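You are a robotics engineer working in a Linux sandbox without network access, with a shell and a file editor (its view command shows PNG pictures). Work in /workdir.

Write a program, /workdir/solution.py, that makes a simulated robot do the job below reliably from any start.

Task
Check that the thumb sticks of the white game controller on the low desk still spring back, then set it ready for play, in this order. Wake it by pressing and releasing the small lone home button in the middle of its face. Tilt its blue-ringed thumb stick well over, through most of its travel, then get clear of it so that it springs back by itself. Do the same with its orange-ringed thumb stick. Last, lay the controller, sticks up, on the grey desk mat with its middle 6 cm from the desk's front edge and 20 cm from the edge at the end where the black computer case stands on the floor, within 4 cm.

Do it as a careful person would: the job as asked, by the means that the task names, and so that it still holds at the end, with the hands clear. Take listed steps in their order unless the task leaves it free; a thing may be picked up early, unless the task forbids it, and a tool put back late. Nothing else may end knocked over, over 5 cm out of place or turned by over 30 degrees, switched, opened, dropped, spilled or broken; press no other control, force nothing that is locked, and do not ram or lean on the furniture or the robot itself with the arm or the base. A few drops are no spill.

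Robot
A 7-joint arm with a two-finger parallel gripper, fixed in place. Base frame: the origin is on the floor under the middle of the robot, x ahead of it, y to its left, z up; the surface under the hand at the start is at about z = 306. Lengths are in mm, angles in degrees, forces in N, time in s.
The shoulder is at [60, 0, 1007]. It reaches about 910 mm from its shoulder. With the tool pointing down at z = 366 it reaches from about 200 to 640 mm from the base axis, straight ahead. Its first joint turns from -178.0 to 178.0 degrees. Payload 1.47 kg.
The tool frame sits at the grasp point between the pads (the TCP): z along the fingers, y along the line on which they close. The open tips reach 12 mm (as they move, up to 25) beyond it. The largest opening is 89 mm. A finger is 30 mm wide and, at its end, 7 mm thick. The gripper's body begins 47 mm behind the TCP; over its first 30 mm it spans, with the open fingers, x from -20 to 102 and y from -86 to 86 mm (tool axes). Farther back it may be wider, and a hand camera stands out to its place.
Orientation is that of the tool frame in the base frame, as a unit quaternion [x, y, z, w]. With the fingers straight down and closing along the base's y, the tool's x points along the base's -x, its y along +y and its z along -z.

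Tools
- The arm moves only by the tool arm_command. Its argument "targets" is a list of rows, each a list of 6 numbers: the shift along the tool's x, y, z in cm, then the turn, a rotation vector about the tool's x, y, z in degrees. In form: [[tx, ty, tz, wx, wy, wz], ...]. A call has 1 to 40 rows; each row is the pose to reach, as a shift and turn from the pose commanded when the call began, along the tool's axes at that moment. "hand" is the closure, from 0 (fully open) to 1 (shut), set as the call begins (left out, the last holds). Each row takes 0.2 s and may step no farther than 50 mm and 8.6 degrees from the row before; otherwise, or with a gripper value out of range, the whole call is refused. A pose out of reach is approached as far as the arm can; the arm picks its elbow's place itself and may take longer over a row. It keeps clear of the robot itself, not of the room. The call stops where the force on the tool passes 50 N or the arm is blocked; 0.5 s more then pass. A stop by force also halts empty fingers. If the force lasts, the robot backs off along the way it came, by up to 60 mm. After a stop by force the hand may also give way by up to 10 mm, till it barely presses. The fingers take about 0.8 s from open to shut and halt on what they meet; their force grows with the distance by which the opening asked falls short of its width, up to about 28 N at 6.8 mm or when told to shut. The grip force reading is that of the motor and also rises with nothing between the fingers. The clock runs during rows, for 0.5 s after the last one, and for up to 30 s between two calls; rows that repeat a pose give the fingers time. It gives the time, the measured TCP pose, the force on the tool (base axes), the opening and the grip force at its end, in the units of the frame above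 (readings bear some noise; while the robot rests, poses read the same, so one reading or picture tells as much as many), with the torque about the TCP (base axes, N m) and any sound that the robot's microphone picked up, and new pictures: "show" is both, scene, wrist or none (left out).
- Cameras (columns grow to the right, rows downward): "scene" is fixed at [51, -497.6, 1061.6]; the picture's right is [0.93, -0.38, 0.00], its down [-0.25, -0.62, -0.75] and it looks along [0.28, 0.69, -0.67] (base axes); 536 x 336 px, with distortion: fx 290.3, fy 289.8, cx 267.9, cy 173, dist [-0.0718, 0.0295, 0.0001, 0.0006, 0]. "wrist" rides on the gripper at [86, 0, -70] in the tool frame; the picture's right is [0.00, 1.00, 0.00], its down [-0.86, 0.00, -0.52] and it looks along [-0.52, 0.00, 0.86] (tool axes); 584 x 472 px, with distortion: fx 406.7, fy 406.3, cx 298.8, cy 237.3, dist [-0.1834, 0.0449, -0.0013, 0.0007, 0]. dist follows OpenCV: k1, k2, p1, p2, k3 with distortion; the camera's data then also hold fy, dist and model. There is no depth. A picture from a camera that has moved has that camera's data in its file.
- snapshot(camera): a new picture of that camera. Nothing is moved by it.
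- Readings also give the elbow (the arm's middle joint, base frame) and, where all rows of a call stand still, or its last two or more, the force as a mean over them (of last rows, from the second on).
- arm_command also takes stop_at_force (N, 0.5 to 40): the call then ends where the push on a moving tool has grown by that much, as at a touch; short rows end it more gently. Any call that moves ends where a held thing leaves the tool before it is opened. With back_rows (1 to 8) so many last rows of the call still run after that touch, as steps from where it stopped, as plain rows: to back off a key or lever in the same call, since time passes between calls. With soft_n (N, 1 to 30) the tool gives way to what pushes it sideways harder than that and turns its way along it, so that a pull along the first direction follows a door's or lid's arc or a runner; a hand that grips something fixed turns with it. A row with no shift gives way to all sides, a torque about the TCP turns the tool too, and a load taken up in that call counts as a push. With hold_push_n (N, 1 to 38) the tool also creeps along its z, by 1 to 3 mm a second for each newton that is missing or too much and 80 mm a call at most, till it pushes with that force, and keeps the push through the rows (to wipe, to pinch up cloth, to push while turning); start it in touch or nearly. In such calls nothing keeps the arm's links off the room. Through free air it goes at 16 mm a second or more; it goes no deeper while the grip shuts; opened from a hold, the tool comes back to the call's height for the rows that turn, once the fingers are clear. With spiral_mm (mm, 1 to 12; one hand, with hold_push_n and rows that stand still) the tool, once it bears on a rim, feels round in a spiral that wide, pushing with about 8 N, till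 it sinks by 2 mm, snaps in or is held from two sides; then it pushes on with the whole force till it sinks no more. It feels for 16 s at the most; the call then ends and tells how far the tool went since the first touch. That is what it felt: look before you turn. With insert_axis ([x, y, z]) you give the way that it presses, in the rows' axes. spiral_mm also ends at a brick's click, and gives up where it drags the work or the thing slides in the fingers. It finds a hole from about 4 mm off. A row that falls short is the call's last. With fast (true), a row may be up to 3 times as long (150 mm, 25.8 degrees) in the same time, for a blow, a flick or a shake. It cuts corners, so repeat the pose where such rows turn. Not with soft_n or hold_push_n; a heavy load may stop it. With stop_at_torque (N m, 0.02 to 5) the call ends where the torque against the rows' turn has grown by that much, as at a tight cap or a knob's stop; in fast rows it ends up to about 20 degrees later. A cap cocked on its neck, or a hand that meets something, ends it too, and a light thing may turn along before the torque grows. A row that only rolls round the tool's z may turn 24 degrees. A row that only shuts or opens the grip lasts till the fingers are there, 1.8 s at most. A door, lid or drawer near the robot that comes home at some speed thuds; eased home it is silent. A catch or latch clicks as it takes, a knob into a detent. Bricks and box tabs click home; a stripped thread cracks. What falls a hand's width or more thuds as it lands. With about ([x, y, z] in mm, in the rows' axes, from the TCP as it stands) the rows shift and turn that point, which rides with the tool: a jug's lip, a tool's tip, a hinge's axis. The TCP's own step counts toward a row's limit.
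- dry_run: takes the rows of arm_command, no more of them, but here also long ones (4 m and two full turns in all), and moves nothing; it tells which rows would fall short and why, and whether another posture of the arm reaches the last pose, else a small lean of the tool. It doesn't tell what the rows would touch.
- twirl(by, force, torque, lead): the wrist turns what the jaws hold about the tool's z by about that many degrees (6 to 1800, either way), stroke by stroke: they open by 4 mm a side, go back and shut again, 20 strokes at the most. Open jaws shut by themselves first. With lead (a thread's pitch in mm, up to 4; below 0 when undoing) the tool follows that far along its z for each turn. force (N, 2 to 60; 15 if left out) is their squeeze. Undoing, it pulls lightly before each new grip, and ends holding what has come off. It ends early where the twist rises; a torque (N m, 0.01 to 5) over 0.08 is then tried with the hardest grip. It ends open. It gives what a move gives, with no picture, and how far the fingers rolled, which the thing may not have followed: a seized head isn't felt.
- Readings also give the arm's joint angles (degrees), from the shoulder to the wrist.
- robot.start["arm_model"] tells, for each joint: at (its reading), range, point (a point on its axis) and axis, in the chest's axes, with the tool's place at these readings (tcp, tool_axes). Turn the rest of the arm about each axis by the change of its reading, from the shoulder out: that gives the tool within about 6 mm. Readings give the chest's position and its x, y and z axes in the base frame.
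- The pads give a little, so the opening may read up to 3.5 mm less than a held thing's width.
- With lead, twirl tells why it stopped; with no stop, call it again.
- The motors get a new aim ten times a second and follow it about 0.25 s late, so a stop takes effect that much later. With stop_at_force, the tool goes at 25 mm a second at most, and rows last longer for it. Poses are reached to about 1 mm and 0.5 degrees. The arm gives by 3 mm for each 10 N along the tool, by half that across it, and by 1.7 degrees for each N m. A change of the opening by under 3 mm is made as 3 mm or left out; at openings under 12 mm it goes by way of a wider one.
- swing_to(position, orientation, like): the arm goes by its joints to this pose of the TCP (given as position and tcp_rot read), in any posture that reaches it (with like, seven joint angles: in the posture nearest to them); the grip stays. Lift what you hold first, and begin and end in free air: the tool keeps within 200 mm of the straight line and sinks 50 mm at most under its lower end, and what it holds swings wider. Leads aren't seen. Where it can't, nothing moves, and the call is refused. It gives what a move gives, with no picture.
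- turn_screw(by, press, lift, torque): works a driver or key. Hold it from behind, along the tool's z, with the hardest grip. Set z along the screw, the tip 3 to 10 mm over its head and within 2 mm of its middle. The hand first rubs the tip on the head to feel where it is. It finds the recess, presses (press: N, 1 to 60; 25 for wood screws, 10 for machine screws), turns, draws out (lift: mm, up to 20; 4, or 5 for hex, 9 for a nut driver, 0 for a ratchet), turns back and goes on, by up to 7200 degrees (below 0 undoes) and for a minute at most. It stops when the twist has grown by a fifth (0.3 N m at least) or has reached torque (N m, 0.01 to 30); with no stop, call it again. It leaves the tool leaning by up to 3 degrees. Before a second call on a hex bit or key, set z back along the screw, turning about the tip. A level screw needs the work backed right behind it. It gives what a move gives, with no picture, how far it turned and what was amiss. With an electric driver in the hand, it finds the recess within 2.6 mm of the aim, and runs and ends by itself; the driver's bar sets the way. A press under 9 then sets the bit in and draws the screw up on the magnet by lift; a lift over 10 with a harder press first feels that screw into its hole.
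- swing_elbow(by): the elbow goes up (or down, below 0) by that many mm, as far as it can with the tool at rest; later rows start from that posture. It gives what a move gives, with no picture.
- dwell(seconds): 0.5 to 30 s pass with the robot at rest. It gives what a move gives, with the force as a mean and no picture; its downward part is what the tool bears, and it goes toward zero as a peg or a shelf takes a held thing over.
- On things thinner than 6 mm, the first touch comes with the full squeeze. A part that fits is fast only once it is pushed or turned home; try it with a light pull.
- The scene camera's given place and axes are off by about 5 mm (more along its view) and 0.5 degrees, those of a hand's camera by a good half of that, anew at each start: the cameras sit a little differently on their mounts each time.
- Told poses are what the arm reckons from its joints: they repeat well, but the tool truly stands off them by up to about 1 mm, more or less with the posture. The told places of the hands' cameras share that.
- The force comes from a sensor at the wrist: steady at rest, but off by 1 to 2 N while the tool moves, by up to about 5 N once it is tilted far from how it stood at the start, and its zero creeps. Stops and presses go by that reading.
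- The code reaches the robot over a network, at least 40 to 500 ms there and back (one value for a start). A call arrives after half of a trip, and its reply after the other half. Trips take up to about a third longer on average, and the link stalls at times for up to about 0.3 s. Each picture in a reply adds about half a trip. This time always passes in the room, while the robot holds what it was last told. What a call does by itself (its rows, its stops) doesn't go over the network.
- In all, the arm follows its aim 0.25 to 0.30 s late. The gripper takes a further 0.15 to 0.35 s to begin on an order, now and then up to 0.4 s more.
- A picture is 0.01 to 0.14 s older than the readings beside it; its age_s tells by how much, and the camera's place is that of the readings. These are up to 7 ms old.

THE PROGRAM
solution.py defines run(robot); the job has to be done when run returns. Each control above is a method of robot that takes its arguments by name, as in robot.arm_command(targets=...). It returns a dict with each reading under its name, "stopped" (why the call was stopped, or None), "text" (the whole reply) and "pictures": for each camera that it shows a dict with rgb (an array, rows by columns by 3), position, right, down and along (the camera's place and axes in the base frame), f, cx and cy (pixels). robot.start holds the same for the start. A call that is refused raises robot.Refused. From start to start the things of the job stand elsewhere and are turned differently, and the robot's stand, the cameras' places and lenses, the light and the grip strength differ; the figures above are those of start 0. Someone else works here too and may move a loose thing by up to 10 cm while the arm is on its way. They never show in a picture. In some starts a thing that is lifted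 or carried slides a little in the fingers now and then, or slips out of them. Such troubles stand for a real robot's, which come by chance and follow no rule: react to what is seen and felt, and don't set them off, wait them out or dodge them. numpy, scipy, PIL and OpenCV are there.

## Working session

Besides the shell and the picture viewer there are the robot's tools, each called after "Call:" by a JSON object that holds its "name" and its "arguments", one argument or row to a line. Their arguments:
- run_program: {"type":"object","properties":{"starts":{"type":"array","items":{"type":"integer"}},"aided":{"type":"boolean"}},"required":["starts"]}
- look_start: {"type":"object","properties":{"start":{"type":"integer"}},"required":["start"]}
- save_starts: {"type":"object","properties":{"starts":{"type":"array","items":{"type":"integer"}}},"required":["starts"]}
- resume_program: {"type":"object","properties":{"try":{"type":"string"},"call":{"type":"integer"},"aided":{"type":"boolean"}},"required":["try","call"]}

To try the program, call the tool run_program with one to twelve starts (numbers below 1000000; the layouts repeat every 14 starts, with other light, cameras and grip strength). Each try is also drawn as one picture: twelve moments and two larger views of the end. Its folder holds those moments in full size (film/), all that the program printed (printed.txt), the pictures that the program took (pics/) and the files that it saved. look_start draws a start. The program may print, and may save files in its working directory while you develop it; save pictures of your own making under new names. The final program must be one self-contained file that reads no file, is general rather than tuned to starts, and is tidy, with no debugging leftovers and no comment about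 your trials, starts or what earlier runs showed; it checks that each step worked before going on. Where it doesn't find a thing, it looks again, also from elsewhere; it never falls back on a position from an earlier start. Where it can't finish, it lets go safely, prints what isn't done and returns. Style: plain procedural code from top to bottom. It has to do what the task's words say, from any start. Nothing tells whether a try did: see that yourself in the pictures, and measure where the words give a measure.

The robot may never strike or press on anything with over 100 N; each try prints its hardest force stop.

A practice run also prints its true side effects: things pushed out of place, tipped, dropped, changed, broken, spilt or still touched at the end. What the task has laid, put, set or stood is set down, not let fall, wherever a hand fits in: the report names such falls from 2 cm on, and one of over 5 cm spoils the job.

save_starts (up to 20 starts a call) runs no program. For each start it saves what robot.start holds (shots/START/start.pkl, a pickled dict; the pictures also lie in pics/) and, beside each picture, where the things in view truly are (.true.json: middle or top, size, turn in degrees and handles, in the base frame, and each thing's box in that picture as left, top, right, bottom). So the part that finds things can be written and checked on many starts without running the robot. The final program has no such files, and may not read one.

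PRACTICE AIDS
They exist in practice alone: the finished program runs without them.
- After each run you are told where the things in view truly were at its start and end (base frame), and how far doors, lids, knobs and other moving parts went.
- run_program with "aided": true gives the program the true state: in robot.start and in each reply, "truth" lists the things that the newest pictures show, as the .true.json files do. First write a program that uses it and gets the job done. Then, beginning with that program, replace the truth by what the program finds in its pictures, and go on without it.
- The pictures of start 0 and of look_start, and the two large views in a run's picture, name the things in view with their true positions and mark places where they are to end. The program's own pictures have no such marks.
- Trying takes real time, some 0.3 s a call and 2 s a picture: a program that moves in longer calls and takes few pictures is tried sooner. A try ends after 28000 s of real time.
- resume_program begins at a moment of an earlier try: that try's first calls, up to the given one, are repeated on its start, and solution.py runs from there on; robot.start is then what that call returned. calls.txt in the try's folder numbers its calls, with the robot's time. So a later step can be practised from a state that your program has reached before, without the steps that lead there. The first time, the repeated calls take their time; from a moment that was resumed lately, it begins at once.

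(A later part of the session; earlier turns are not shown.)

```bash
cd /workdir; cat > solution.py <<'E'
import numpy as np, cv2, pickle
from scipy.spatial.transform import Rotation as Rot
def wrap(a): return (a+180)%360-180
def run(robot):
    r=robot.start
    log=[('start',r)]
    T={}
    def upd():
        for t in r.get('truth',[]): T[t['name']]=t
    upd()
    z=np.array([0,0,1.])
    def yaw():
        x=Rot.from_quat(r['tcp_rot']).as_matrix()[:,0]; return np.degrees(np.arctan2(x[1],x[0]))
    def go(tag,p,y,step=35,hold=2,show='wrist',**k):
        nonlocal r
        p0=np.array(r['position']); j=r['joint angles']
        daz=wrap(np.degrees(np.arctan2(p[1],p[0])-np.arctan2(p0[1],p0[0])))
        d=wrap(y-yaw()); d=min((d,d-360,d+360),key=lambda d:abs(j[4]+j[6]+daz-d)+0.3*abs(d))
        R0=Rot.from_quat(r['tcp_rot']); y0=yaw()
        n=int(max(1,np.ceil(np.linalg.norm(p-p0)/step),np.ceil(abs(d)/8)))
        rr=[]
        for i in range(1,n+1):
            R=Rot.from_euler('xz',[180,y0+d*i/n],degrees=True)
            rr.append([*(R0.inv().apply(p-p0)*i/n/10),*(R0.inv()*R).as_rotvec(degrees=True)])
        r=robot.arm_command(targets=(rr+rr[-1:]*hold)[:40],show=show,**k); upd()
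        g=T['game controller']
        print(tag,r['t'],r['position'],round(yaw()),np.round(r['joint angles']).astype(int).tolist(),r.get('mean force',r['wrist_force']),r['opening'],(r['stopped'] or '')[:50],r.get('heard',''),[t['now'] for t in r['truth'] if 'stick' in t['name']],g['centre'],g['yaw'],g['tilt'],'SHORT' if 'short' in r['text'] else '')
        log.append((tag,r))
    def P(a,b,h):
        g=T['game controller']; w=np.radians(g['yaw']); u=np.array([np.cos(w),np.sin(w),0]); v=np.cross(z,u)
        return np.array(g['centre'])*[1,1,0]+a*u+b*v+h*z
    W=lambda:T['game controller']['yaw']
    c=P(0,0,0); az=np.degrees(np.arctan2(c[1],c[0])); az0=np.degrees(np.arctan2(r['position'][1],r['position'][0]))
    go('first',c*(1-60/np.linalg.norm(c))+z*560,yaw()+az-az0,show='both')
    go('front',P(0,-60,560),yaw(),show='none')
    go('s0',P(0,-60,560),W()-70)
    go('s1',P(160,-60,560),W()-70,show='both')
    go('s2',P(290,-60,560),W()-70)
    go('s-1',P(-130,-60,560),W()-70)
    go('c0',P(0,0,500),W()-60)
    go('c1',P(0,10,450),W()-60)
    go('c2',P(0,10,480),W()+50)
    go('c3',P(-20,13,440),W())
    go('c4',P(-30,13,420),W(),hand=1,hold=5)
    go('e',P(-2.5,27,385),W(),show='none')
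    go('touch',P(-2.5,27,370),W(),step=0.7,hold=0,stop_at_force=4.5)
    h=r['position'][2]
    go('up',P(-2.5,27,410),W(),show='none')
    for su in(-30.8-6,25.7-6):
        go('over',P(su,-6,405),W())
        go('behind',P(su,-6,h+5.3),W(),step=8)
        go('push',P(su,8,h+5.3),W(),step=2)
        go('up',np.array(r['position'])+z*25,W(),step=10)
    go('open',P(0,16,420),W(),hand=0.24,hold=5)
    go('open',P(0,16,375),W(),show='none')
    go('open',P(0,16,351),W(),step=3,stop_at_force=3,show='none')
    p=np.array(r['position']); w=W()
    go('shut',p,w,hand=1,hold=6)
    go('lift',p+z*10,w,step=3,hold=4)
    g=np.array(T['desk mat']['top'])*[1,1,0]+np.array([-22,22,0])+np.array([12,12,0])+z*(p[2]+10)
    go('carry',g,-45,step=8,hold=4)
    go('down',g-z*15,-45,step=1,hold=0,stop_at_force=3)
    go('open',np.array(r['position']),-45,hand=0.24,hold=6,show='none')
    go('up',g+z*80,-45,step=10)
    pickle.dump(log,open('log.pkl','wb'))
E
```

```text
(no output)
```

Call:
{"name": "run_program", "arguments": {
  "starts": [0,2,3,10,15,19,20,26,38,50],
  "aided": true
}}

```text
start 0: the program ran to its end; ended at 85 s after 31 calls; force stops 0; side effects: none; picture: runs/008_start0/film.png
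truly, at the start (base frame, mm): controller home button middle [464.0, 147.0, 351.0], slid to -0.0 (shut 0.0, open 2.0); blue thumb stick middle [433.0, 159.0, 360.0], turned to -0.0 degrees (shut 0.0, open 22.0); orange thumb stick middle [473.0, 118.0, 360.0], turned to -0.0 degrees (shut 0.0, open 22.0); game controller middle [445.0, 127.0, 330.0], turned -45.0 degrees; desk mat top [559.0, 14.0, 309.0], turned -45.0 degrees; webcam middle [547.0, 329.0, 695.0], turned -45.0 degrees; webcam head middle [543.0, 324.0, 739.0], turned to -0.0 degrees (shut -60.0, open 60.0); monitor screen middle [581.0, 283.0, 524.0], turned to -0.0 degrees (shut -4.0, open 15.0); tab key middle [425.0, 338.0, 335.0], slid to -0.0 (shut 0.0, open 4.0); caps lock key middle [413.0, 323.0, 334.0], slid to -0.0 (shut 0.0, open 4.0); accent key middle [435.0, 354.0, 336.0], slid to -0.0 (shut 0.0, open 4.0); letter q key middle [441.0, 321.0, 335.0], slid to -0.0 (shut 0.0, open 4.0); one key middle [448.0, 340.0, 336.0], slid to -0.0 (shut 0.0, open 4.0); letter a key middle [431.0, 305.0, 334.0], slid to -0.0 (shut 0.0, open 4.0); shift key middle [403.0, 307.0, 333.0], slid to -0.0 (shut 0.0, open 4.0); headset middle [286.0, 361.0, 370.0], turned -45.0 degrees
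truly, at the end (base frame, mm): controller home button middle [555.0, 53.0, 351.0], slid to -0.0 (shut 0.0, open 2.0); blue thumb stick middle [524.0, 65.0, 360.0], turned to -0.2 degrees (shut 0.0, open 22.0); orange thumb stick middle [564.0, 25.0, 360.0], turned to -0.0 degrees (shut 0.0, open 22.0); game controller middle [536.0, 34.0, 330.0], turned -45.0 degrees; desk mat top [559.0, 14.0, 309.0], turned -45.0 degrees; controller three button middle [579.0, 21.0, 351.0], slid to -0.0 (shut 0.0, open 2.0); direction pad middle [517.0, 84.0, 351.0], slid to -0.0 (shut 0.0, open 2.0); controller one button middle [578.0, 9.0, 351.0], slid to -0.0 (shut 0.0, open 2.0); controller four button middle [591.0, 21.0, 351.0], slid to -0.0 (shut 0.0, open 2.0); back bumper middle [540.0, 95.0, 346.0], slid to -0.0 (shut 0.0, open 1.0); controller two button middle [590.0, 9.0, 351.0], slid to -0.0 (shut 0.0, open 2.0); next bumper middle [596.0, 38.0, 346.0], slid to -0.0 (shut 0.0, open 1.0); brake trigger middle [540.0, 101.0, 337.0], slid to -0.0 (shut 0.0, open 4.0); throttle trigger middle [603.0, 39.0, 337.0], slid to -0.0 (shut 0.0, open 4.0); forward arrow key middle [591.0, 85.0, 332.0], slid to -0.0 (shut 0.0, open 4.0); down arrow key middle [579.0, 98.0, 332.0], slid to -0.0 (shut 0.0, open 4.0)
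truly, parts that move: controller home button slides from 0 (shut) to 2 (open) mm: -0 at the start, -0 to -0 on the way, -0 at the end; blue thumb stick turns from 0 (shut) to 22 (open) degrees: -0 at the start, -1.2 to 22 on the way, -0.2 at the end; orange thumb stick turns from 0 (shut) to 22 (open) degrees: -0 at the start, -0 to 21.9 on the way, -0 at the end; webcam head turns from -60 (shut) to 60 (open) degrees: -0 at the start, -0 to -0 on the way, -0 at the end; monitor screen turns from -4 (shut) to 15 (open) degrees: -0 at the start, -0 to -0 on the way, -0 at the end; tab key slides from 0 (shut) to 4 (open) mm: -0 at the start, -0 to -0 on the way, -0 at the end; caps lock key slides from 0 (shut) to 4 (open) mm: -0 at the start, -0 to -0 on the way, -0 at the end; accent key slides from 0 (shut) to 4 (open) mm: -0 at the start, -0 to -0 on the way, -0 at the end
ck [-0.0, -0.0] [445.0, 127.0, 330.0] -45.0 0 
up 41.6 [461.5, 147.7, 409.8] -45 [28, 81, 0, 99, 47, 0, 26] [0.08, 0.2, 0.41] 0.0   [-0.0, -0.0] [445.0, 127.0, 330.0] -45.0 0 
over 43.3 [415.2, 149.5, 404.1] -45 [24, 82, 7, 105, 47, -10, 23] [0.07, 0.37, 0.45] 0.0   [-0.0, -0.0] [445.0, 127.0, 330.0] -45.0 0 
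behind 45.2 [414.4, 148.2, 383.1] -45 [22, 86, 8, 101, 46, -11, 23] [0.09, 0.35, 0.2] 0.0   [-0.0, -0.0] [445.0, 127.0, 330.0] -45.0 0 
push 48.3 [424.5, 159.2, 381.8] -45 [26, 86, 5, 99, 47, -7, 25] [-0.33, -0.8, 0.21] 0.0  thud [22.0, 0.0] [445.0, 128.0, 331.0] -45.0 1 
up 50.3 [425.0, 158.9, 407.4] -45 [27, 81, 5, 104, 48, -6, 25] [0.0, 0.22, 0.22] 0.0   [-1.2, 0.0] [445.0, 130.0, 330.0] -48.0 0 
over 52.0 [453.7, 111.4, 404.9] -48 [20, 82, 3, 102, 46, -5, 23] [0.08, 0.14, -0.05] 0.0   [-1.2, 0.0] [445.0, 130.0, 330.0] -48.0 0 
behind 54.1 [454.0, 111.3, 382.3] -48 [20, 86, 3, 97, 45, -4, 23] [0.08, 0.33, 0.17] 0.0   [-1.2, 0.0] [445.0, 130.0, 330.0] -48.0 0 
push 56.9 [463.8, 120.7, 381.8] -48 [23, 86, 1, 95, 46, -2, 26] [-0.55, -0.05, 0.23] 0.0  thud [21.9] [445.0, 130.0, 330.0] -48.0 0 
up 58.8 [464.2, 121.1, 407.0] -48 [23, 82, 1, 100, 46, -2, 25] [-0.01, 0.26, 0.07] 0.0   [-0.0] [446.0, 130.0, 330.0] -47.0 0 
open 61.0 [457.1, 140.3, 420.2] -47 [25, 79, 2, 102, 47, -2, 26] [-0.03, 0.33, 0.14] 67.5   [-0.3, -0.0] [446.0, 130.0, 330.0] -47.0 0 
open 62.8 [457.9, 141.2, 375.5] -47 [26, 88, 1, 93, 46, -1, 28] [0.21, 0.64, -0.21] 67.5   [-0.3, -0.0] [446.0, 130.0, 330.0] -47.0 0 
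open 65.9 [458.0, 141.0, 351.1] -47 [26, 93, 0, 88, 45, 0, 29] [-0.05, 0.38, 0.17] 67.5   [-0.3, -0.0] [446.0, 130.0, 330.0] -47.0 0 
shut 68.1 [458.6, 141.9, 351.9] -47 [26, 93, 1, 88, 45, -1, 28] [0.78, 1.53, 2.02] 57.2   [-0.3, -0.0] [445.0, 128.0, 330.0] -47.0 0 
lift 70.7 [456.6, 140.0, 359.4] -47 [26, 91, 0, 90, 45, -1, 28] [-0.04, 0.33, -2.18] 57.2   [-0.3, -0.0] [442.0, 126.0, 338.0] -47.0 1 
carry 75.9 [549.6, 48.1, 361.4] -45 [17, 95, -8, 75, 38, 12, 25] [-0.13, 0.44, -2.23] 57.2   [-0.2, -0.0] [536.0, 34.0, 340.0] -45.0 0 
down 79.2 [549.1, 48.0, 352.4] -45 [16, 97, -7, 73, 38, 13, 25] [-0.2, 0.5, -2.2] 57.2 stopped in row 11: the force on the tool changed b  [-0.2, -0.0] [535.0, 34.0, 331.0] -45.0 0 
open 81.6 [549.4, 48.4, 352.3] -45 [17, 97, -8, 73, 38, 12, 25] [-0.07, 0.52, 0.06] 67.2   [-0.2, -0.0] [536.0, 34.0, 330.0] -45.0 0 
up 84.7 [548.2, 47.8, 441.2] -45 [17, 79, -7, 93, 39, 11, 22] [-0.1, 0.45, 0.04] 67.2   [-0.2, -0.0] [536.0, 34.0, 330.0] -45.0 0

start 2: the program ran to its end; ended at 70 s after 31 calls; force stops 0; side effects: none; picture: runs/008_start2/film.png
truly, at the start (base frame, mm): blue thumb stick middle [468.0, 194.0, 360.0], turned to -0.0 degrees (shut 0.0, open 22.0); orange thumb stick middle [508.0, 153.0, 360.0], turned to -0.0 degrees (shut 0.0, open 22.0); game controller middle [480.0, 163.0, 330.0], turned -45.0 degrees; desk mat top [594.0, 49.0, 309.0], turned -45.0 degrees; controller one button middle [522.0, 137.0, 351.0], slid to -0.0 (shut 0.0, open 2.0); controller two button middle [535.0, 138.0, 351.0], slid to -0.0 (shut 0.0, open 2.0); controller three button middle [523.0, 149.0, 351.0], slid to -0.0 (shut 0.0, open 2.0); controller four button middle [535.0, 150.0, 351.0], slid to -0.0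 (shut 0.0, open 2.0); next bumper middle [541.0, 167.0, 346.0], slid to -0.0 (shut 0.0, open 1.0); decimal key middle [656.0, 90.0, 332.0], slid to -0.0 (shut 0.0, open 4.0); keypad zero key middle [643.0, 103.0, 332.0], slid to -0.0 (shut 0.0, open 4.0); forward arrow key middle [627.0, 120.0, 332.0], slid to -0.0 (shut 0.0, open 4.0); keypad enter key middle [675.0, 83.0, 333.0], slid to -0.0 (shut 0.0, open 4.0); throttle trigger middle [547.0, 167.0, 337.0], slid to -0.0 (shut 0.0, open 4.0); down arrow key middle [614.0, 133.0, 332.0], slid to -0.0 (shut 0.0, open 4.0); mouse middle [722.0, 26.0, 329.0], turned -54.0 degrees
truly, at the end (base frame, mm): controller home button middle [589.0, 88.0, 351.0], slid to -0.0 (shut 0.0, open 2.0); blue thumb stick middle [558.0, 100.0, 360.0], turned to -0.2 degrees (shut 0.0, open 22.0); orange thumb stick middle [598.0, 60.0, 360.0], turned to 0.0 degrees (shut 0.0, open 22.0); game controller middle [570.0, 69.0, 330.0], turned -45.0 degrees; desk mat top [594.0, 49.0, 309.0], turned -45.0 degrees; controller three button middle [613.0, 56.0, 351.0], slid to -0.0 (shut 0.0, open 2.0); direction pad middle [551.0, 120.0, 351.0], slid to -0.0 (shut 0.0, open 2.0); controller one button middle [612.0, 44.0, 351.0], slid to -0.0 (shut 0.0, open 2.0); controller four button middle [625.0, 56.0, 351.0], slid to -0.0 (shut 0.0, open 2.0); controller two button middle [624.0, 44.0, 351.0], slid to -0.0 (shut 0.0, open 2.0); back bumper middle [574.0, 130.0, 346.0], slid to -0.0 (shut 0.0, open 1.0); next bumper middle [631.0, 73.0, 346.0], slid to -0.0 (shut 0.0, open 1.0); brake trigger middle [575.0, 136.0, 337.0], slid to -0.0 (shut 0.0, open 4.0); throttle trigger middle [637.0, 74.0, 337.0], slid to -0.0 (shut 0.0, open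 4.0); forward arrow key middle [627.0, 120.0, 332.0], slid to -0.0 (shut 0.0, open 4.0); down arrow key middle [614.0, 133.0, 332.0], slid to -0.0 (shut 0.0, open 4.0)
truly, parts that move: blue thumb stick turns from 0 (shut) to 22 (open) degrees: -0 at the start, -1.3 to 22 on the way, -0.2 at the end; orange thumb stick turns from 0 (shut) to 22 (open) degrees: -0 at the start, -0 to 21.5 on the way, 0 at the end; controller one button slides from 0 (shut) to 2 (open) mm: -0 at the start, -0 to -0 on the way, -0 at the end; controller two button slides from 0 (shut) to 2 (open) mm: -0 at the start, -0 to -0 on the way, -0 at the end; controller three button slides from 0 (shut) to 2 (open) mm: -0 at the start, -0 to -0 on the way, -0 at the end; controller four button slides from 0 (shut) to 2 (open) mm: -0 at the start, -0 to -0 on the way, -0 at the end; next bumper slides from 0 (shut) to 1 (open) mm: -0 at the start, -0 to -0 on the way, -0 at the end; decimal key slides from 0 (shut) to 4 (open) mm: -0 at the start, -0 to -0 on the way, -0 at the end
 -0.0] [480.0, 163.0, 330.0] -45.0 0 
up 31.7 [497.2, 183.1, 409.6] -45 [26, 83, -1, 93, 13, 5, 57] [-0.19, -0.32, 0.59] 0.0   [-0.0, -0.0] [480.0, 163.0, 330.0] -45.0 0 
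over 33.1 [450.2, 185.4, 405.3] -45 [27, 82, 1, 101, 15, -3, 58] [-0.12, -0.15, 0.2] 0.0   [-0.0, -0.0] [480.0, 163.0, 330.0] -45.0 0 
behind 34.8 [449.2, 184.4, 382.2] -45 [27, 86, 1, 96, 15, -2, 58] [0.01, -0.2, -0.06] 0.0   [-0.0, -0.0] [480.0, 163.0, 330.0] -45.0 0 
push 37.4 [459.4, 194.5, 382.0] -45 [28, 87, 0, 94, 15, -1, 58] [-0.62, -0.64, 0.05] 0.0  thud [22.0, -0.0] [480.0, 163.0, 330.0] -45.0 0 
up 39.2 [459.7, 195.1, 407.0] -45 [29, 82, 0, 99, 15, -1, 58] [0.04, -0.04, 0.2] 0.0   [-1.3, -0.0] [480.0, 164.0, 330.0] -46.0 0 
over 40.6 [489.1, 145.6, 405.0] -46 [21, 82, 0, 97, 13, 1, 54] [0.26, -0.08, 0.05] 0.0   [-1.3, -0.0] [480.0, 164.0, 330.0] -46.0 0 
behind 42.3 [489.7, 145.6, 382.3] -46 [21, 87, 0, 92, 13, 1, 54] [0.07, -0.08, -0.08] 0.0   [-1.3, -0.0] [480.0, 164.0, 330.0] -46.0 0 
push 44.8 [499.2, 154.9, 382.5] -46 [22, 88, -1, 89, 14, 4, 55] [-0.49, -0.72, 0.25] 0.0  thud [-0.3, 21.5] [480.0, 164.0, 330.0] -46.0 0 
up 46.4 [499.7, 155.2, 407.0] -46 [23, 83, -1, 94, 14, 3, 55] [0.05, 0.0, 0.34] 0.0   [-0.2, 0.1] [481.0, 164.0, 330.0] -45.0 0 
open 48.3 [492.8, 175.1, 420.2] -45 [25, 80, 0, 97, 14, 3, 55] [0.05, 0.07, 0.27] 67.5   [-0.2, 0.1] [481.0, 164.0, 330.0] -45.0 0 
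open 49.7 [491.3, 175.8, 375.6] -45 [26, 89, -1, 88, 14, 3, 56] [0.2, 0.02, -0.19] 67.5   [-0.2, 0.1] [481.0, 164.0, 330.0] -45.0 0 
open 52.7 [492.9, 175.2, 350.7] -45 [26, 94, -1, 81, 14, 5, 57] [0.19, -0.04, 0.19] 67.5   [-0.2, 0.1] [481.0, 164.0, 330.0] -45.0 0 
shut 54.7 [493.1, 175.7, 351.5] -45 [25, 94, -1, 81, 14, 4, 56] [-0.4, 0.83, 2.85] 57.2   [-0.2, 0.1] [479.0, 162.0, 330.0] -44.0 0 
lift 56.9 [492.6, 174.6, 359.9] -45 [25, 92, -1, 83, 14, 5, 56] [0.07, -0.16, -1.86] 57.2   [-0.2, 0.1] [478.0, 161.0, 339.0] -44.0 1 
carry 61.8 [583.1, 82.5, 361.0] -45 [12, 98, -3, 66, 11, 16, 48] [-0.03, -0.06, -2.07] 57.2   [-0.2, 0.0] [569.0, 69.0, 340.0] -45.0 0 
down 64.7 [584.5, 83.0, 351.8] -45 [12, 100, -3, 62, 10, 17, 48] [0.5, -0.3, -1.0] 57.2 stopped in row 11: the force on the tool changed b  [-0.2, 0.0] [570.0, 69.0, 330.0] -44.0 0 
open 66.8 [584.5, 83.1, 351.8] -45 [12, 101, -3, 62, 10, 18, 48] [0.14, -0.18, 0.07] 67.2   [-0.2, 0.0] [570.0, 69.0, 330.0] -45.0 0 
up 69.6 [583.7, 83.1, 440.9] -45 [12, 81, -3, 86, 11, 14, 46] [-0.07, -0.09, 0.19] 67.2   [-0.2, 0.0] [570.0, 69.0, 330.0] -45.0 0

start 3: the program ran to its end; ended at 77 s after 31 calls; force stops 0; side effects: none; picture: runs/008_start3/film.png
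truly, at the start (base frame, mm): orange thumb stick middle [473.0, 118.0, 360.0], turned to -0.0 degrees (shut 0.0, open 22.0); game controller middle [445.0, 127.0, 330.0], turned -45.0 degrees; desk mat top [559.0, 14.0, 309.0], turned -45.0 degrees; headset middle [286.0, 361.0, 370.0], turned -45.0 degrees; lamp cord middle [116.0, 420.0, 359.0]; extension lead plug middle [52.0, 456.0, 760.0], turned 39.0 degrees; shift key middle [403.0, 307.0, 333.0], slid to -0.0 (shut 0.0, open 4.0); caps lock key middle [413.0, 323.0, 334.0], slid to -0.0 (shut 0.0, open 4.0); menu key middle [400.0, 284.0, 332.0], slid to -0.0 (shut 0.0, open 4.0); tab key middle [425.0, 338.0, 335.0], slid to -0.0 (shut 0.0, open 4.0); accent key middle [435.0, 354.0, 336.0], slid to -0.0 (shut 0.0, open 4.0); letter a key middle [431.0, 305.0, 334.0], slid to -0.0 (shut 0.0, open 4.0); letter z key middle [424.0, 285.0, 333.0], slid to -0.0 (shut 0.0, open 4.0); alt key middle [416.0, 267.0, 332.0], slid to -0.0 (shut 0.0, open 4.0); letter q key middle [441.0, 321.0, 335.0], slid to -0.0 (shut 0.0, open 4.0); one key middle [448.0, 340.0, 336.0], slid to -0.0 (shut 0.0, open 4.0)
truly, at the end (base frame, mm): controller home button middle [554.0, 53.0, 351.0], slid to -0.0 (shut 0.0, open 2.0); blue thumb stick middle [523.0, 65.0, 360.0], turned to -0.1 degrees (shut 0.0, open 22.0); orange thumb stick middle [563.0, 25.0, 360.0], turned to 0.1 degrees (shut 0.0, open 22.0); game controller middle [535.0, 34.0, 330.0], turned -45.0 degrees; desk mat top [559.0, 14.0, 309.0], turned -45.0 degrees; controller three button middle [578.0, 21.0, 351.0], slid to -0.0 (shut 0.0, open 2.0); controller one button middle [577.0, 9.0, 351.0], slid to -0.0 (shut 0.0, open 2.0); controller four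 button middle [590.0, 22.0, 351.0], slid to -0.0 (shut 0.0, open 2.0); direction pad middle [516.0, 84.0, 351.0], slid to -0.0 (shut 0.0, open 2.0); controller two button middle [589.0, 10.0, 351.0], slid to -0.0 (shut 0.0, open 2.0); next bumper middle [595.0, 38.0, 346.0], slid to -0.0 (shut 0.0, open 1.0); back bumper middle [539.0, 95.0, 346.0], slid to -0.0 (shut 0.0, open 1.0); throttle trigger middle [602.0, 39.0, 337.0], slid to -0.0 (shut 0.0, open 4.0); brake trigger middle [539.0, 101.0, 337.0], slid to -0.0 (shut 0.0, open 4.0); forward arrow key middle [592.0, 85.0, 332.0], slid to -0.0 (shut 0.0, open 4.0); down arrow key middle [579.0, 98.0, 332.0], slid to -0.0 (shut 0.0, open 4.0)
truly, parts that move: orange thumb stick turns from 0 (shut) to 22 (open) degrees: -0 at the start, -0 to 22 on the way, 0.1 at the end; shift key slides from 0 (shut) to 4 (open) mm: -0 at the start, -0 to -0 on the way, -0 at the end; caps lock key slides from 0 (shut) to 4 (open) mm: -0 at the start, -0 to -0 on the way, -0 at the end; menu key slides from 0 (shut) to 4 (open) mm: -0 at the start, -0 to -0 on the way, -0 at the end; tab key slides from 0 (shut) to 4 (open) mm: -0 at the start, -0 to -0 on the way, -0 at the end; accent key slides from 0 (shut) to 4 (open) mm: -0 at the start, -0 to -0 on the way, -0 at the end; letter a key slides from 0 (shut) to 4 (open) mm: -0 at the start, -0 to -0 on the way, -0 at the end; letter z key slides from 0 (shut) to 4 (open) mm: -0 at the start, -0 to -0 on the way, -0 at the end
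330.0] -45.0 0 
up 39.5 [462.2, 147.5, 409.8] -45 [13, 81, -1, 99, -46, -1, 104] [-0.14, -0.17, 0.65] 0.0   [-0.0, -0.0] [445.0, 127.0, 330.0] -45.0 0 
over 41.0 [414.2, 148.2, 405.4] -45 [23, 81, -8, 106, -43, -10, 110] [0.04, -0.23, 0.34] 0.0   [-0.0, -0.0] [445.0, 127.0, 330.0] -45.0 0 
behind 42.7 [415.2, 148.9, 381.8] -45 [21, 86, -6, 102, -42, -9, 108] [0.17, -0.11, 0.03] 0.0   [-0.0, -0.0] [445.0, 127.0, 330.0] -45.0 0 
push 45.2 [423.9, 159.2, 382.2] -45 [22, 86, -5, 100, -41, -8, 108] [-0.54, -0.91, 0.01] 0.0  thud [22.0, -0.0] [445.0, 128.0, 330.0] -45.0 0 
up 46.9 [423.7, 158.7, 407.2] -45 [22, 81, -6, 105, -42, -8, 108] [0.02, -0.13, 0.15] 0.0   [-1.4, 0.0] [445.0, 129.0, 330.0] -46.0 0 
over 48.4 [454.7, 111.1, 404.7] -46 [12, 82, -3, 102, -44, -4, 101] [0.39, -0.21, 0.1] 0.0   [-1.4, 0.0] [445.0, 129.0, 330.0] -46.0 0 
behind 50.1 [454.5, 110.1, 382.2] -46 [11, 86, -3, 97, -43, -4, 100] [0.09, 0.01, 0.0] 0.0   [-1.4, 0.0] [445.0, 129.0, 330.0] -46.0 0 
push 52.8 [464.3, 120.4, 382.9] -46 [10, 86, -1, 95, -44, -2, 101] [-0.53, -0.81, 0.57] 0.0  thud [22.0] [445.0, 129.0, 331.0] -46.0 1 
up 54.5 [464.3, 121.3, 407.8] -46 [12, 81, -2, 100, -44, -3, 102] [0.08, -0.04, 0.13] 0.0   [0.1] [446.0, 129.0, 330.0] -45.0 0 
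open 56.4 [457.5, 140.1, 420.1] -45 [14, 79, -2, 103, -44, -2, 103] [0.06, 0.12, 0.19] 67.3   [-0.2, 0.1] [446.0, 129.0, 330.0] -45.0 0 
open 57.9 [456.8, 140.1, 374.6] -45 [13, 88, -1, 93, -47, -1, 105] [0.47, 0.05, -0.2] 67.3   [-0.2, 0.1] [446.0, 129.0, 330.0] -45.0 0 
open 60.5 [457.4, 140.5, 351.7] -45 [12, 92, 0, 88, -46, 0, 103] [0.21, 0.1, 0.11] 67.3   [-0.2, 0.1] [446.0, 129.0, 330.0] -45.0 0 
shut 62.5 [458.2, 140.6, 352.8] -45 [13, 92, -1, 88, -46, -2, 104] [0.73, 1.31, 2.33] 57.2   [-0.2, 0.1] [445.0, 127.0, 330.0] -45.0 0 
lift 64.7 [456.8, 140.3, 360.1] -45 [13, 91, -1, 90, -46, -1, 103] [0.05, 0.02, -2.1] 57.2   [-0.2, 0.1] [443.0, 126.0, 338.0] -45.0 1 
carry 69.6 [549.0, 47.6, 361.5] -45 [-8, 95, 10, 75, -44, 14, 80] [0.25, 0.05, -2.16] 57.2   [-0.2, 0.1] [535.0, 33.0, 339.0] -45.0 1 
down 72.3 [548.6, 48.3, 353.4] -45 [-7, 97, 10, 73, -44, 14, 79] [0.2, 0.0, -2.1] 57.2 stopped in row 10: the force on the tool changed b  [-0.1, 0.1] [535.0, 34.0, 331.0] -45.0 1 
open 74.5 [549.0, 48.5, 353.2] -45 [-7, 97, 9, 72, -43, 14, 80] [0.16, 0.05, 0.1] 67.3   [-0.1, 0.1] [535.0, 34.0, 330.0] -45.0 0 
up 77.3 [549.0, 47.2, 442.0] -45 [-8, 79, 9, 92, -44, 12, 82] [0.1, 0.02, 0.13] 67.3   [-0.1, 0.1] [535.0, 34.0, 330.0] -45.0 0

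start 10: the program ran to its end; ended at 76 s after 31 calls; force stops 0; side effects: none; picture: runs/008_start10/film.png
truly, at the start (base frame, mm): blue thumb stick middle [433.0, 229.0, 360.0], turned to -0.0 degrees (shut 0.0, open 22.0); orange thumb stick middle [473.0, 189.0, 360.0], turned to -0.0 degrees (shut 0.0, open 22.0); game controller middle [445.0, 198.0, 330.0], turned -45.0 degrees; desk mat top [559.0, 85.0, 309.0], turned -45.0 degrees; headset middle [286.0, 431.0, 370.0], turned -45.0 degrees; lamp cord middle [116.0, 491.0, 359.0]; control key middle [383.0, 371.0, 332.0], slid to -0.0 (shut 0.0, open 4.0); shift key middle [403.0, 378.0, 333.0], slid to -0.0 (shut 0.0, open 4.0); menu key middle [400.0, 355.0, 332.0], slid to -0.0 (shut 0.0, open 4.0); caps lock key middle [413.0, 394.0, 334.0], slid to -0.0 (shut 0.0, open 4.0); tab key middle [425.0, 408.0, 335.0], slid to -0.0 (shut 0.0, open 4.0); alt key middle [416.0, 338.0, 332.0], slid to -0.0 (shut 0.0, open 4.0); letter z key middle [424.0, 356.0, 333.0], slid to -0.0 (shut 0.0, open 4.0); letter a key middle [431.0, 375.0, 334.0], slid to -0.0 (shut 0.0, open 4.0); accent key middle [435.0, 425.0, 336.0], slid to -0.0 (shut 0.0, open 4.0); letter q key middle [441.0, 392.0, 335.0], slid to -0.0 (shut 0.0, open 4.0)
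truly, at the end (base frame, mm): controller home button middle [555.0, 123.0, 351.0], slid to -0.0 (shut 0.0, open 2.0); blue thumb stick middle [524.0, 136.0, 360.0], turned to -0.2 degrees (shut 0.0, open 22.0); orange thumb stick middle [564.0, 95.0, 360.0], turned to -0.2 degrees (shut 0.0, open 22.0); game controller middle [536.0, 104.0, 330.0], turned -45.0 degrees; desk mat top [559.0, 85.0, 309.0], turned -45.0 degrees; controller three button middle [579.0, 91.0, 351.0], slid to -0.0 (shut 0.0, open 2.0); direction pad middle [517.0, 155.0, 351.0], slid to -0.0 (shut 0.0, open 2.0); controller one button middle [578.0, 79.0, 351.0], slid to -0.0 (shut 0.0, open 2.0); controller four button middle [591.0, 92.0, 351.0], slid to -0.0 (shut 0.0, open 2.0); back bumper middle [540.0, 165.0, 346.0], slid to -0.0 (shut 0.0, open 1.0); controller two button middle [590.0, 80.0, 351.0], slid to -0.0 (shut 0.0, open 2.0); next bumper middle [596.0, 108.0, 346.0], slid to -0.0 (shut 0.0, open 1.0); brake trigger middle [541.0, 171.0, 337.0], slid to -0.0 (shut 0.0, open 4.0); throttle trigger middle [603.0, 109.0, 337.0], slid to -0.0 (shut 0.0, open 4.0); forward arrow key middle [591.0, 155.0, 332.0], slid to -0.0 (shut 0.0, open 4.0); down arrow key middle [579.0, 169.0, 332.0], slid to -0.0 (shut 0.0, open 4.0)
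truly, parts that move: blue thumb stick turns from 0 (shut) to 22 (open) degrees: -0 at the start, -1.1 to 22 on the way, -0.2 at the end; orange thumb stick turns from 0 (shut) to 22 (open) degrees: -0 at the start, -1.3 to 22 on the way, -0.2 at the end; control key slides from 0 (shut) to 4 (open) mm: -0 at the start, -0 to -0 on the way, -0 at the end; shift key slides from 0 (shut) to 4 (open) mm: -0 at the start, -0 to -0 on the way, -0 at the end; menu key slides from 0 (shut) to 4 (open) mm: -0 at the start, -0 to -0 on the way, -0 at the end; caps lock key slides from 0 (shut) to 4 (open) mm: -0 at the start, -0 to -0 on the way, -0 at the end; tab key slides from 0 (shut) to 4 (open) mm: -0 at the start, -0 to -0 on the way, -0 at the end; alt key slides from 0 (shut) to 4 (open) mm: -0 at the start, -0 to -0 on the way, -0 at the end
0, 198.0, 330.0] -45.0 0 
up 37.7 [461.7, 218.1, 409.7] -45 [35, 82, -2, 95, 35, 4, 45] [0.02, -0.13, 0.76] 0.0   [-0.0, -0.0] [445.0, 198.0, 330.0] -45.0 0 
over 39.1 [415.3, 220.2, 405.0] -45 [35, 82, 3, 102, 36, -4, 44] [-0.09, 0.03, 0.32] 0.0   [-0.0, -0.0] [445.0, 198.0, 330.0] -45.0 0 
behind 40.8 [414.4, 219.8, 383.1] -45 [36, 86, 2, 97, 36, -4, 45] [-0.14, 0.04, 0.21] 0.0   [-0.0, -0.0] [445.0, 198.0, 330.0] -45.0 0 
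push 43.5 [424.2, 229.5, 382.7] -45 [38, 86, 0, 94, 36, -1, 47] [-0.68, -0.67, 0.54] 0.0  thud [22.0, -0.0] [445.0, 198.0, 330.0] -45.0 0 
up 45.2 [424.6, 229.7, 407.7] -45 [37, 82, 1, 100, 37, -2, 46] [-0.03, -0.04, 0.39] 0.0   [-1.1, -0.0] [445.0, 200.0, 330.0] -46.0 0 
over 46.7 [454.0, 181.6, 404.8] -46 [29, 82, 1, 99, 34, -1, 41] [0.05, 0.05, 0.02] 0.0   [-1.1, -0.0] [445.0, 200.0, 330.0] -46.0 0 
behind 48.4 [454.7, 181.9, 382.8] -46 [30, 86, 0, 94, 34, -1, 42] [-0.16, 0.05, 0.1] 0.0   [-1.1, -0.0] [445.0, 200.0, 330.0] -46.0 0 
push 50.9 [464.4, 190.8, 383.0] -46 [32, 87, -1, 92, 34, 2, 44] [-0.96, -0.63, 0.74] 0.0  thud [-0.4, 22.0] [445.0, 200.0, 330.0] -46.0 0 
up 52.6 [464.5, 191.0, 408.1] -46 [31, 82, -1, 97, 34, 2, 43] [-0.16, 0.04, 0.29] 0.0   [-0.3, -1.3] [446.0, 200.0, 330.0] -45.0 0 
open 54.5 [456.9, 211.7, 419.1] -45 [34, 80, -1, 99, 35, 1, 44] [-0.1, 0.12, 0.21] 67.6   [-0.3, -1.3] [446.0, 200.0, 330.0] -45.0 0 
open 56.0 [457.2, 211.1, 375.3] -45 [35, 89, -2, 89, 34, 3, 46] [0.05, 0.15, -0.15] 67.6   [-0.3, -1.3] [446.0, 200.0, 330.0] -45.0 0 
open 58.8 [458.0, 211.1, 351.1] -45 [35, 94, -2, 83, 34, 4, 46] [0.05, 0.1, 0.17] 67.6   [-0.3, -1.3] [446.0, 200.0, 330.0] -45.0 0 
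shut 60.9 [458.2, 210.9, 352.6] -45 [35, 93, -2, 84, 34, 3, 46] [0.96, 1.29, 2.41] 57.3   [-0.3, -0.3] [444.0, 196.0, 330.0] -45.0 0 
lift 63.0 [457.4, 211.6, 359.5] -45 [35, 92, -2, 86, 34, 3, 46] [0.13, 0.13, -2.08] 57.3   [-0.3, -0.3] [443.0, 197.0, 337.0] -45.0 0 
carry 67.9 [548.4, 118.8, 361.2] -45 [22, 96, -6, 73, 29, 13, 40] [0.03, 0.18, -2.04] 57.3   [-0.2, -0.2] [534.0, 104.0, 339.0] -45.0 0 
down 70.8 [550.0, 118.6, 352.9] -45 [22, 98, -6, 70, 29, 14, 40] [0.0, 0.3, -2.1] 57.3 stopped in row 11: the force on the tool changed b  [-0.2, -0.2] [535.0, 104.0, 331.0] -45.0 0 
open 72.9 [550.0, 118.7, 352.9] -45 [22, 98, -6, 70, 29, 14, 40] [0.06, 0.06, 0.08] 67.2   [-0.2, -0.2] [536.0, 104.0, 330.0] -45.0 0 
up 75.8 [547.7, 118.8, 441.0] -45 [23, 79, -6, 91, 30, 11, 38] [0.16, 0.09, 0.14] 67.2   [-0.2, -0.2] [536.0, 104.0, 330.0] -45.0 0

start 15: the program ran to its end; ended at 81 s after 31 calls; force stops 0; side effects: none; picture: runs/008_start15/film.png
truly, at the start (base frame, mm): controller home button middle [464.0, 217.0, 351.0], slid to -0.0 (shut 0.0, open 2.0); blue thumb stick middle [433.0, 229.0, 360.0], turned to -0.0 degrees (shut 0.0, open 22.0); orange thumb stick middle [473.0, 189.0, 360.0], turned to -0.0 degrees (shut 0.0, open 22.0); game controller middle [445.0, 198.0, 330.0], turned -45.0 degrees; desk mat top [559.0, 85.0, 309.0], turned -45.0 degrees; controller one button middle [487.0, 173.0, 351.0], slid to -0.0 (shut 0.0, open 2.0); controller three button middle [488.0, 185.0, 351.0], slid to -0.0 (shut 0.0, open 2.0); controller two button middle [499.0, 173.0, 351.0], slid to -0.0 (shut 0.0, open 2.0); controller four button middle [500.0, 185.0, 351.0], slid to -0.0 (shut 0.0, open 2.0); direction pad middle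 [426.0, 248.0, 351.0], slid to -0.0 (shut 0.0, open 2.0); next bumper middle [505.0, 202.0, 346.0], slid to -0.0 (shut 0.0, open 1.0); back bumper middle [449.0, 259.0, 346.0], slid to -0.0 (shut 0.0, open 1.0); brake trigger middle [449.0, 265.0, 337.0], slid to -0.0 (shut 0.0, open 4.0); monitor screen middle [581.0, 354.0, 524.0], turned to -0.0 degrees (shut -4.0, open 15.0); function key middle [529.0, 221.0, 332.0], slid to -0.0 (shut 0.0, open 4.0); second alt key middle [512.0, 237.0, 332.0], slid to -0.0 (shut 0.0, open 4.0)
truly, at the end (base frame, mm): controller home button middle [554.0, 124.0, 351.0], slid to -0.0 (shut 0.0, open 2.0); blue thumb stick middle [523.0, 136.0, 360.0], turned to -0.2 degrees (shut 0.0, open 22.0); orange thumb stick middle [563.0, 96.0, 360.0], turned to -0.3 degrees (shut 0.0, open 22.0); game controller middle [535.0, 105.0, 330.0], turned -45.0 degrees; desk mat top [559.0, 85.0, 309.0], turned -45.0 degrees; controller three button middle [578.0, 92.0, 351.0], slid to -0.0 (shut 0.0, open 2.0); controller one button middle [577.0, 80.0, 351.0], slid to -0.0 (shut 0.0, open 2.0); controller four button middle [590.0, 93.0, 351.0], slid to -0.0 (shut 0.0, open 2.0); direction pad middle [516.0, 155.0, 351.0], slid to -0.0 (shut 0.0, open 2.0); controller two button middle [589.0, 81.0, 351.0], slid to -0.0 (shut 0.0, open 2.0); next bumper middle [595.0, 109.0, 346.0], slid to -0.0 (shut 0.0, open 1.0); back bumper middle [539.0, 166.0, 346.0], slid to -0.0 (shut 0.0, open 1.0); throttle trigger middle [602.0, 110.0, 337.0], slid to -0.0 (shut 0.0, open 4.0); brake trigger middle [540.0, 172.0, 337.0], slid to -0.0 (shut 0.0, open 4.0); forward arrow key middle [591.0, 155.0, 332.0], slid to -0.0 (shut 0.0, open 4.0);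 down arrow key middle [579.0, 169.0, 332.0], slid to -0.0 (shut 0.0, open 4.0)
truly, parts that move: controller home button slides from 0 (shut) to 2 (open) mm: -0 at the start, -0 to -0 on the way, -0 at the end; blue thumb stick turns from 0 (shut) to 22 (open) degrees: -0 at the start, -1.3 to 22 on the way, -0.2 at the end; orange thumb stick turns from 0 (shut) to 22 (open) degrees: -0 at the start, -1 to 22 on the way, -0.3 at the end; controller one button slides from 0 (shut) to 2 (open) mm: -0 at the start, -0 to -0 on the way, -0 at the end; controller three button slides from 0 (shut) to 2 (open) mm: -0 at the start, -0 to -0 on the way, -0 at the end; controller two button slides from 0 (shut) to 2 (open) mm: -0 at the start, -0 to -0 on the way, -0 at the end; controller four button slides from 0 (shut) to 2 (open) mm: -0 at the start, -0 to -0 on the way, -0 at the end; direction pad slides from 0 (shut) to 2 (open) mm: -0 at the start, -0 to -0 on the way, -0 at the end
9.2, 409.7] -45 [23, 82, 1, 96, -33, 2, 101] [-0.32, -0.06, 0.5] 0.0   [-0.0, -0.0] [445.0, 198.0, 330.0] -45.0 0 
over 41.0 [415.0, 218.8, 405.4] -45 [28, 81, -2, 102, -31, -4, 104] [-0.16, -0.16, 0.01] 0.0   [-0.0, -0.0] [445.0, 198.0, 330.0] -45.0 0 
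behind 42.9 [414.5, 220.5, 381.9] -45 [29, 86, -2, 98, -30, -4, 104] [-0.09, -0.34, -0.05] 0.0   [-0.0, -0.0] [445.0, 198.0, 330.0] -45.0 0 
push 45.6 [424.4, 229.4, 382.4] -45 [28, 86, -1, 95, -30, -2, 103] [-0.69, -0.92, -0.28] 0.0  thud [22.0, -0.0] [445.0, 198.0, 330.0] -45.0 0 
up 47.4 [425.2, 228.9, 407.4] -45 [28, 82, -1, 100, -30, -3, 103] [-0.2, -0.31, -0.05] 0.0   [-1.3, -0.0] [445.0, 199.0, 330.0] -46.0 0 
over 49.1 [454.1, 180.9, 405.0] -46 [20, 82, -1, 99, -32, -1, 98] [0.17, -0.37, -0.16] 0.0   [-1.3, -0.0] [445.0, 199.0, 330.0] -46.0 0 
behind 50.9 [453.9, 180.8, 382.4] -46 [20, 86, -1, 95, -31, -2, 97] [-0.05, -0.15, -0.13] 0.0   [-1.3, -0.0] [445.0, 199.0, 330.0] -46.0 0 
push 53.7 [464.7, 189.9, 382.2] -46 [19, 87, 1, 92, -34, 2, 99] [-0.53, -1.29, 0.13] 0.0  thud [-0.3, 22.0] [445.0, 199.0, 330.0] -46.0 0 
up 55.5 [464.8, 189.9, 406.7] -46 [19, 82, 1, 97, -34, 1, 99] [-0.06, -0.21, -0.03] 0.0   [-0.3, -1.0] [446.0, 199.0, 330.0] -45.0 0 
open 57.6 [456.9, 210.3, 420.8] -45 [22, 80, 1, 99, -33, 2, 100] [-0.17, -0.31, -0.05] 67.2   [-0.3, -1.0] [446.0, 199.0, 330.0] -45.0 0 
open 59.3 [457.2, 210.7, 374.7] -45 [22, 89, 1, 90, -31, 2, 98] [0.08, -0.04, -0.51] 67.2   [-0.3, -1.0] [446.0, 199.0, 330.0] -45.0 0 
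open 62.0 [457.5, 210.3, 351.1] -45 [22, 94, 1, 84, -31, 3, 97] [-0.01, -0.37, -0.08] 67.2   [-0.3, -0.5] [446.0, 199.0, 330.0] -45.0 0 
shut 64.2 [457.7, 211.1, 352.1] -45 [21, 93, 2, 84, -31, 3, 97] [1.11, 0.43, 2.34] 57.2   [-0.2, -0.4] [443.0, 197.0, 330.0] -45.0 0 
lift 66.8 [457.2, 209.0, 360.2] -45 [22, 92, 1, 86, -30, 2, 98] [-0.19, -0.14, -2.39] 57.2   [-0.2, -0.4] [443.0, 195.0, 338.0] -45.0 1 
carry 71.9 [549.2, 119.3, 361.3] -45 [4, 96, 8, 72, -34, 14, 81] [-0.09, -0.29, -2.23] 57.2   [-0.2, -0.3] [535.0, 105.0, 339.0] -45.0 1 
down 75.2 [548.5, 119.1, 352.9] -45 [4, 98, 8, 70, -33, 14, 80] [0.1, -0.4, -2.2] 57.2 stopped in row 12: the force on the tool changed b  [-0.2, -0.3] [534.0, 105.0, 331.0] -45.0 1 
open 77.4 [548.7, 119.1, 353.0] -45 [4, 98, 8, 70, -33, 14, 80] [-0.05, -0.46, -0.13] 67.2   [-0.2, -0.3] [535.0, 105.0, 330.0] -45.0 0 
up 80.5 [548.9, 118.9, 440.9] -45 [4, 79, 7, 91, -34, 12, 83] [-0.32, -0.32, -0.21] 67.2   [-0.2, -0.3] [535.0, 105.0, 330.0] -45.0 0

start 19: the program ran to its end; ended at 82 s after 31 calls; force stops 0; side effects: none; picture: runs/008_start19/film.png
truly, at the start (base frame, mm): controller home button middle [499.0, 182.0, 351.0], slid to -0.0 (shut 0.0, open 2.0); blue thumb stick middle [468.0, 194.0, 360.0], turned to -0.0 degrees (shut 0.0, open 22.0); orange thumb stick middle [508.0, 154.0, 360.0], turned to -0.0 degrees (shut 0.0, open 22.0); game controller middle [480.0, 163.0, 330.0], turned -45.0 degrees; desk mat top [594.0, 50.0, 309.0], turned -45.0 degrees; direction pad middle [461.0, 213.0, 351.0], slid to -0.0 (shut 0.0, open 2.0); monitor screen middle [616.0, 319.0, 524.0], turned to -0.0 degrees (shut -4.0, open 15.0); webcam middle [582.0, 365.0, 695.0], turned -45.0 degrees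; back bumper middle [484.0, 223.0, 346.0], slid to -0.0 (shut 0.0, open 1.0); webcam head middle [578.0, 360.0, 739.0], turned to -0.0 degrees (shut -60.0, open 60.0); controller three button middle [523.0, 149.0, 351.0], slid to -0.0 (shut 0.0, open 2.0); controller one button middle [522.0, 137.0, 351.0], slid to -0.0 (shut 0.0, open 2.0); brake trigger middle [485.0, 230.0, 337.0], slid to -0.0 (shut 0.0, open 4.0); controller four button middle [535.0, 150.0, 351.0], slid to -0.0 (shut 0.0, open 2.0); controller two button middle [534.0, 138.0, 351.0], slid to -0.0 (shut 0.0, open 2.0); next bumper middle [541.0, 167.0, 346.0], slid to -0.0 (shut 0.0, open 1.0)
truly, at the end (base frame, mm): controller home button middle [589.0, 89.0, 351.0], slid to -0.0 (shut 0.0, open 2.0); blue thumb stick middle [558.0, 101.0, 360.0], turned to -0.2 degrees (shut 0.0, open 22.0); orange thumb stick middle [598.0, 61.0, 360.0], turned to -0.1 degrees (shut 0.0, open 22.0); game controller middle [570.0, 70.0, 330.0], turned -45.0 degrees; desk mat top [594.0, 50.0, 309.0], turned -45.0 degrees; controller three button middle [613.0, 56.0, 351.0], slid to -0.0 (shut 0.0, open 2.0); direction pad middle [550.0, 120.0, 351.0], slid to -0.0 (shut 0.0, open 2.0); controller one button middle [612.0, 44.0, 351.0], slid to -0.0 (shut 0.0, open 2.0); controller four button middle [625.0, 57.0, 351.0], slid to -0.0 (shut 0.0, open 2.0); back bumper middle [574.0, 130.0, 346.0], slid to -0.0 (shut 0.0, open 1.0); controller two button middle [624.0, 45.0, 351.0], slid to -0.0 (shut 0.0, open 2.0); next bumper middle [630.0, 74.0, 346.0], slid to -0.0 (shut 0.0, open 1.0); brake trigger middle [574.0, 137.0, 337.0], slid to -0.0 (shut 0.0, open 4.0); throttle trigger middle [637.0, 75.0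, 337.0], slid to -0.0 (shut 0.0, open 4.0); forward arrow key middle [627.0, 120.0, 332.0], slid to -0.0 (shut 0.0, open 4.0); down arrow key middle [614.0, 133.0, 332.0], slid to -0.0 (shut 0.0, open 4.0)
truly, parts that move: controller home button slides from 0 (shut) to 2 (open) mm: -0 at the start, -0 to -0 on the way, -0 at the end; blue thumb stick turns from 0 (shut) to 22 (open) degrees: -0 at the start, -1 to 22 on the way, -0.2 at the end; orange thumb stick turns from 0 (shut) to 22 (open) degrees: -0 at the start, -1.5 to 22 on the way, -0.1 at the end; direction pad slides from 0 (shut) to 2 (open) mm: -0 at the start, -0 to -0 on the way, -0 at the end; monitor screen turns from -4 (shut) to 15 (open) degrees: -0 at the start, -0 to -0 on the way, -0 at the end; back bumper slides from 0 (shut) to 1 (open) mm: -0 at the start, -0 to -0 on the way, -0 at the end; webcam head turns from -60 (shut) to 60 (open) degrees: -0 at the start, -0 to -0 on the way, -0 at the end; controller three button slides from 0 (shut) to 2 (open) mm: -0 at the start, -0 to -0 on the way, -0 at the end
ed b click [-0.0, -0.0] [480.0, 163.0, 330.0] -45.0 0 
up 40.1 [496.5, 183.9, 410.0] -45 [29, 83, -2, 92, 26, 5, 48] [-0.07, -0.12, 0.71] 0.0   [-0.0, -0.0] [480.0, 163.0, 330.0] -45.0 0 
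over 41.7 [450.6, 185.0, 404.7] -45 [29, 82, 1, 100, 28, -2, 47] [0.02, 0.23, 0.27] 0.0   [-0.0, -0.0] [480.0, 163.0, 330.0] -45.0 0 
behind 43.6 [448.9, 184.3, 382.4] -45 [29, 86, 1, 96, 27, -2, 47] [0.33, 0.05, -0.05] 0.0   [-0.0, -0.0] [480.0, 163.0, 330.0] -45.0 0 
push 46.5 [460.0, 194.6, 381.9] -45 [31, 87, 0, 93, 27, 1, 48] [-0.84, -0.4, 0.44] 0.0  thud [22.0, 0.0] [480.0, 163.0, 331.0] -45.0 1 
up 48.4 [460.0, 194.1, 406.9] -45 [30, 82, 0, 98, 28, 0, 48] [0.21, 0.13, 0.25] 0.0   [-1.0, 0.0] [480.0, 165.0, 330.0] -47.0 0 
over 50.1 [488.8, 147.3, 405.3] -47 [24, 83, -1, 96, 26, 1, 44] [0.05, 0.03, 0.11] 0.0   [-1.0, 0.0] [480.0, 165.0, 330.0] -47.0 0 
behind 52.0 [489.1, 146.5, 382.2] -47 [24, 87, -1, 91, 26, 2, 45] [0.3, 0.06, 0.01] 0.0   [-1.0, 0.0] [480.0, 165.0, 330.0] -47.0 0 
push 54.8 [499.2, 156.1, 382.0] -47 [25, 88, -2, 88, 26, 5, 46] [-0.51, -0.87, 0.5] 0.0  thud [22.0] [480.0, 165.0, 330.0] -47.0 0 
up 56.7 [499.4, 155.7, 406.8] -47 [25, 83, -2, 94, 26, 4, 46] [0.23, 0.0, 0.02] 0.0   [-1.5] [482.0, 165.0, 330.0] -45.0 0 
open 58.7 [493.6, 176.6, 420.3] -45 [28, 81, -2, 96, 26, 4, 47] [0.06, 0.09, 0.22] 67.1   [-0.4, -1.5] [482.0, 165.0, 330.0] -45.0 0 
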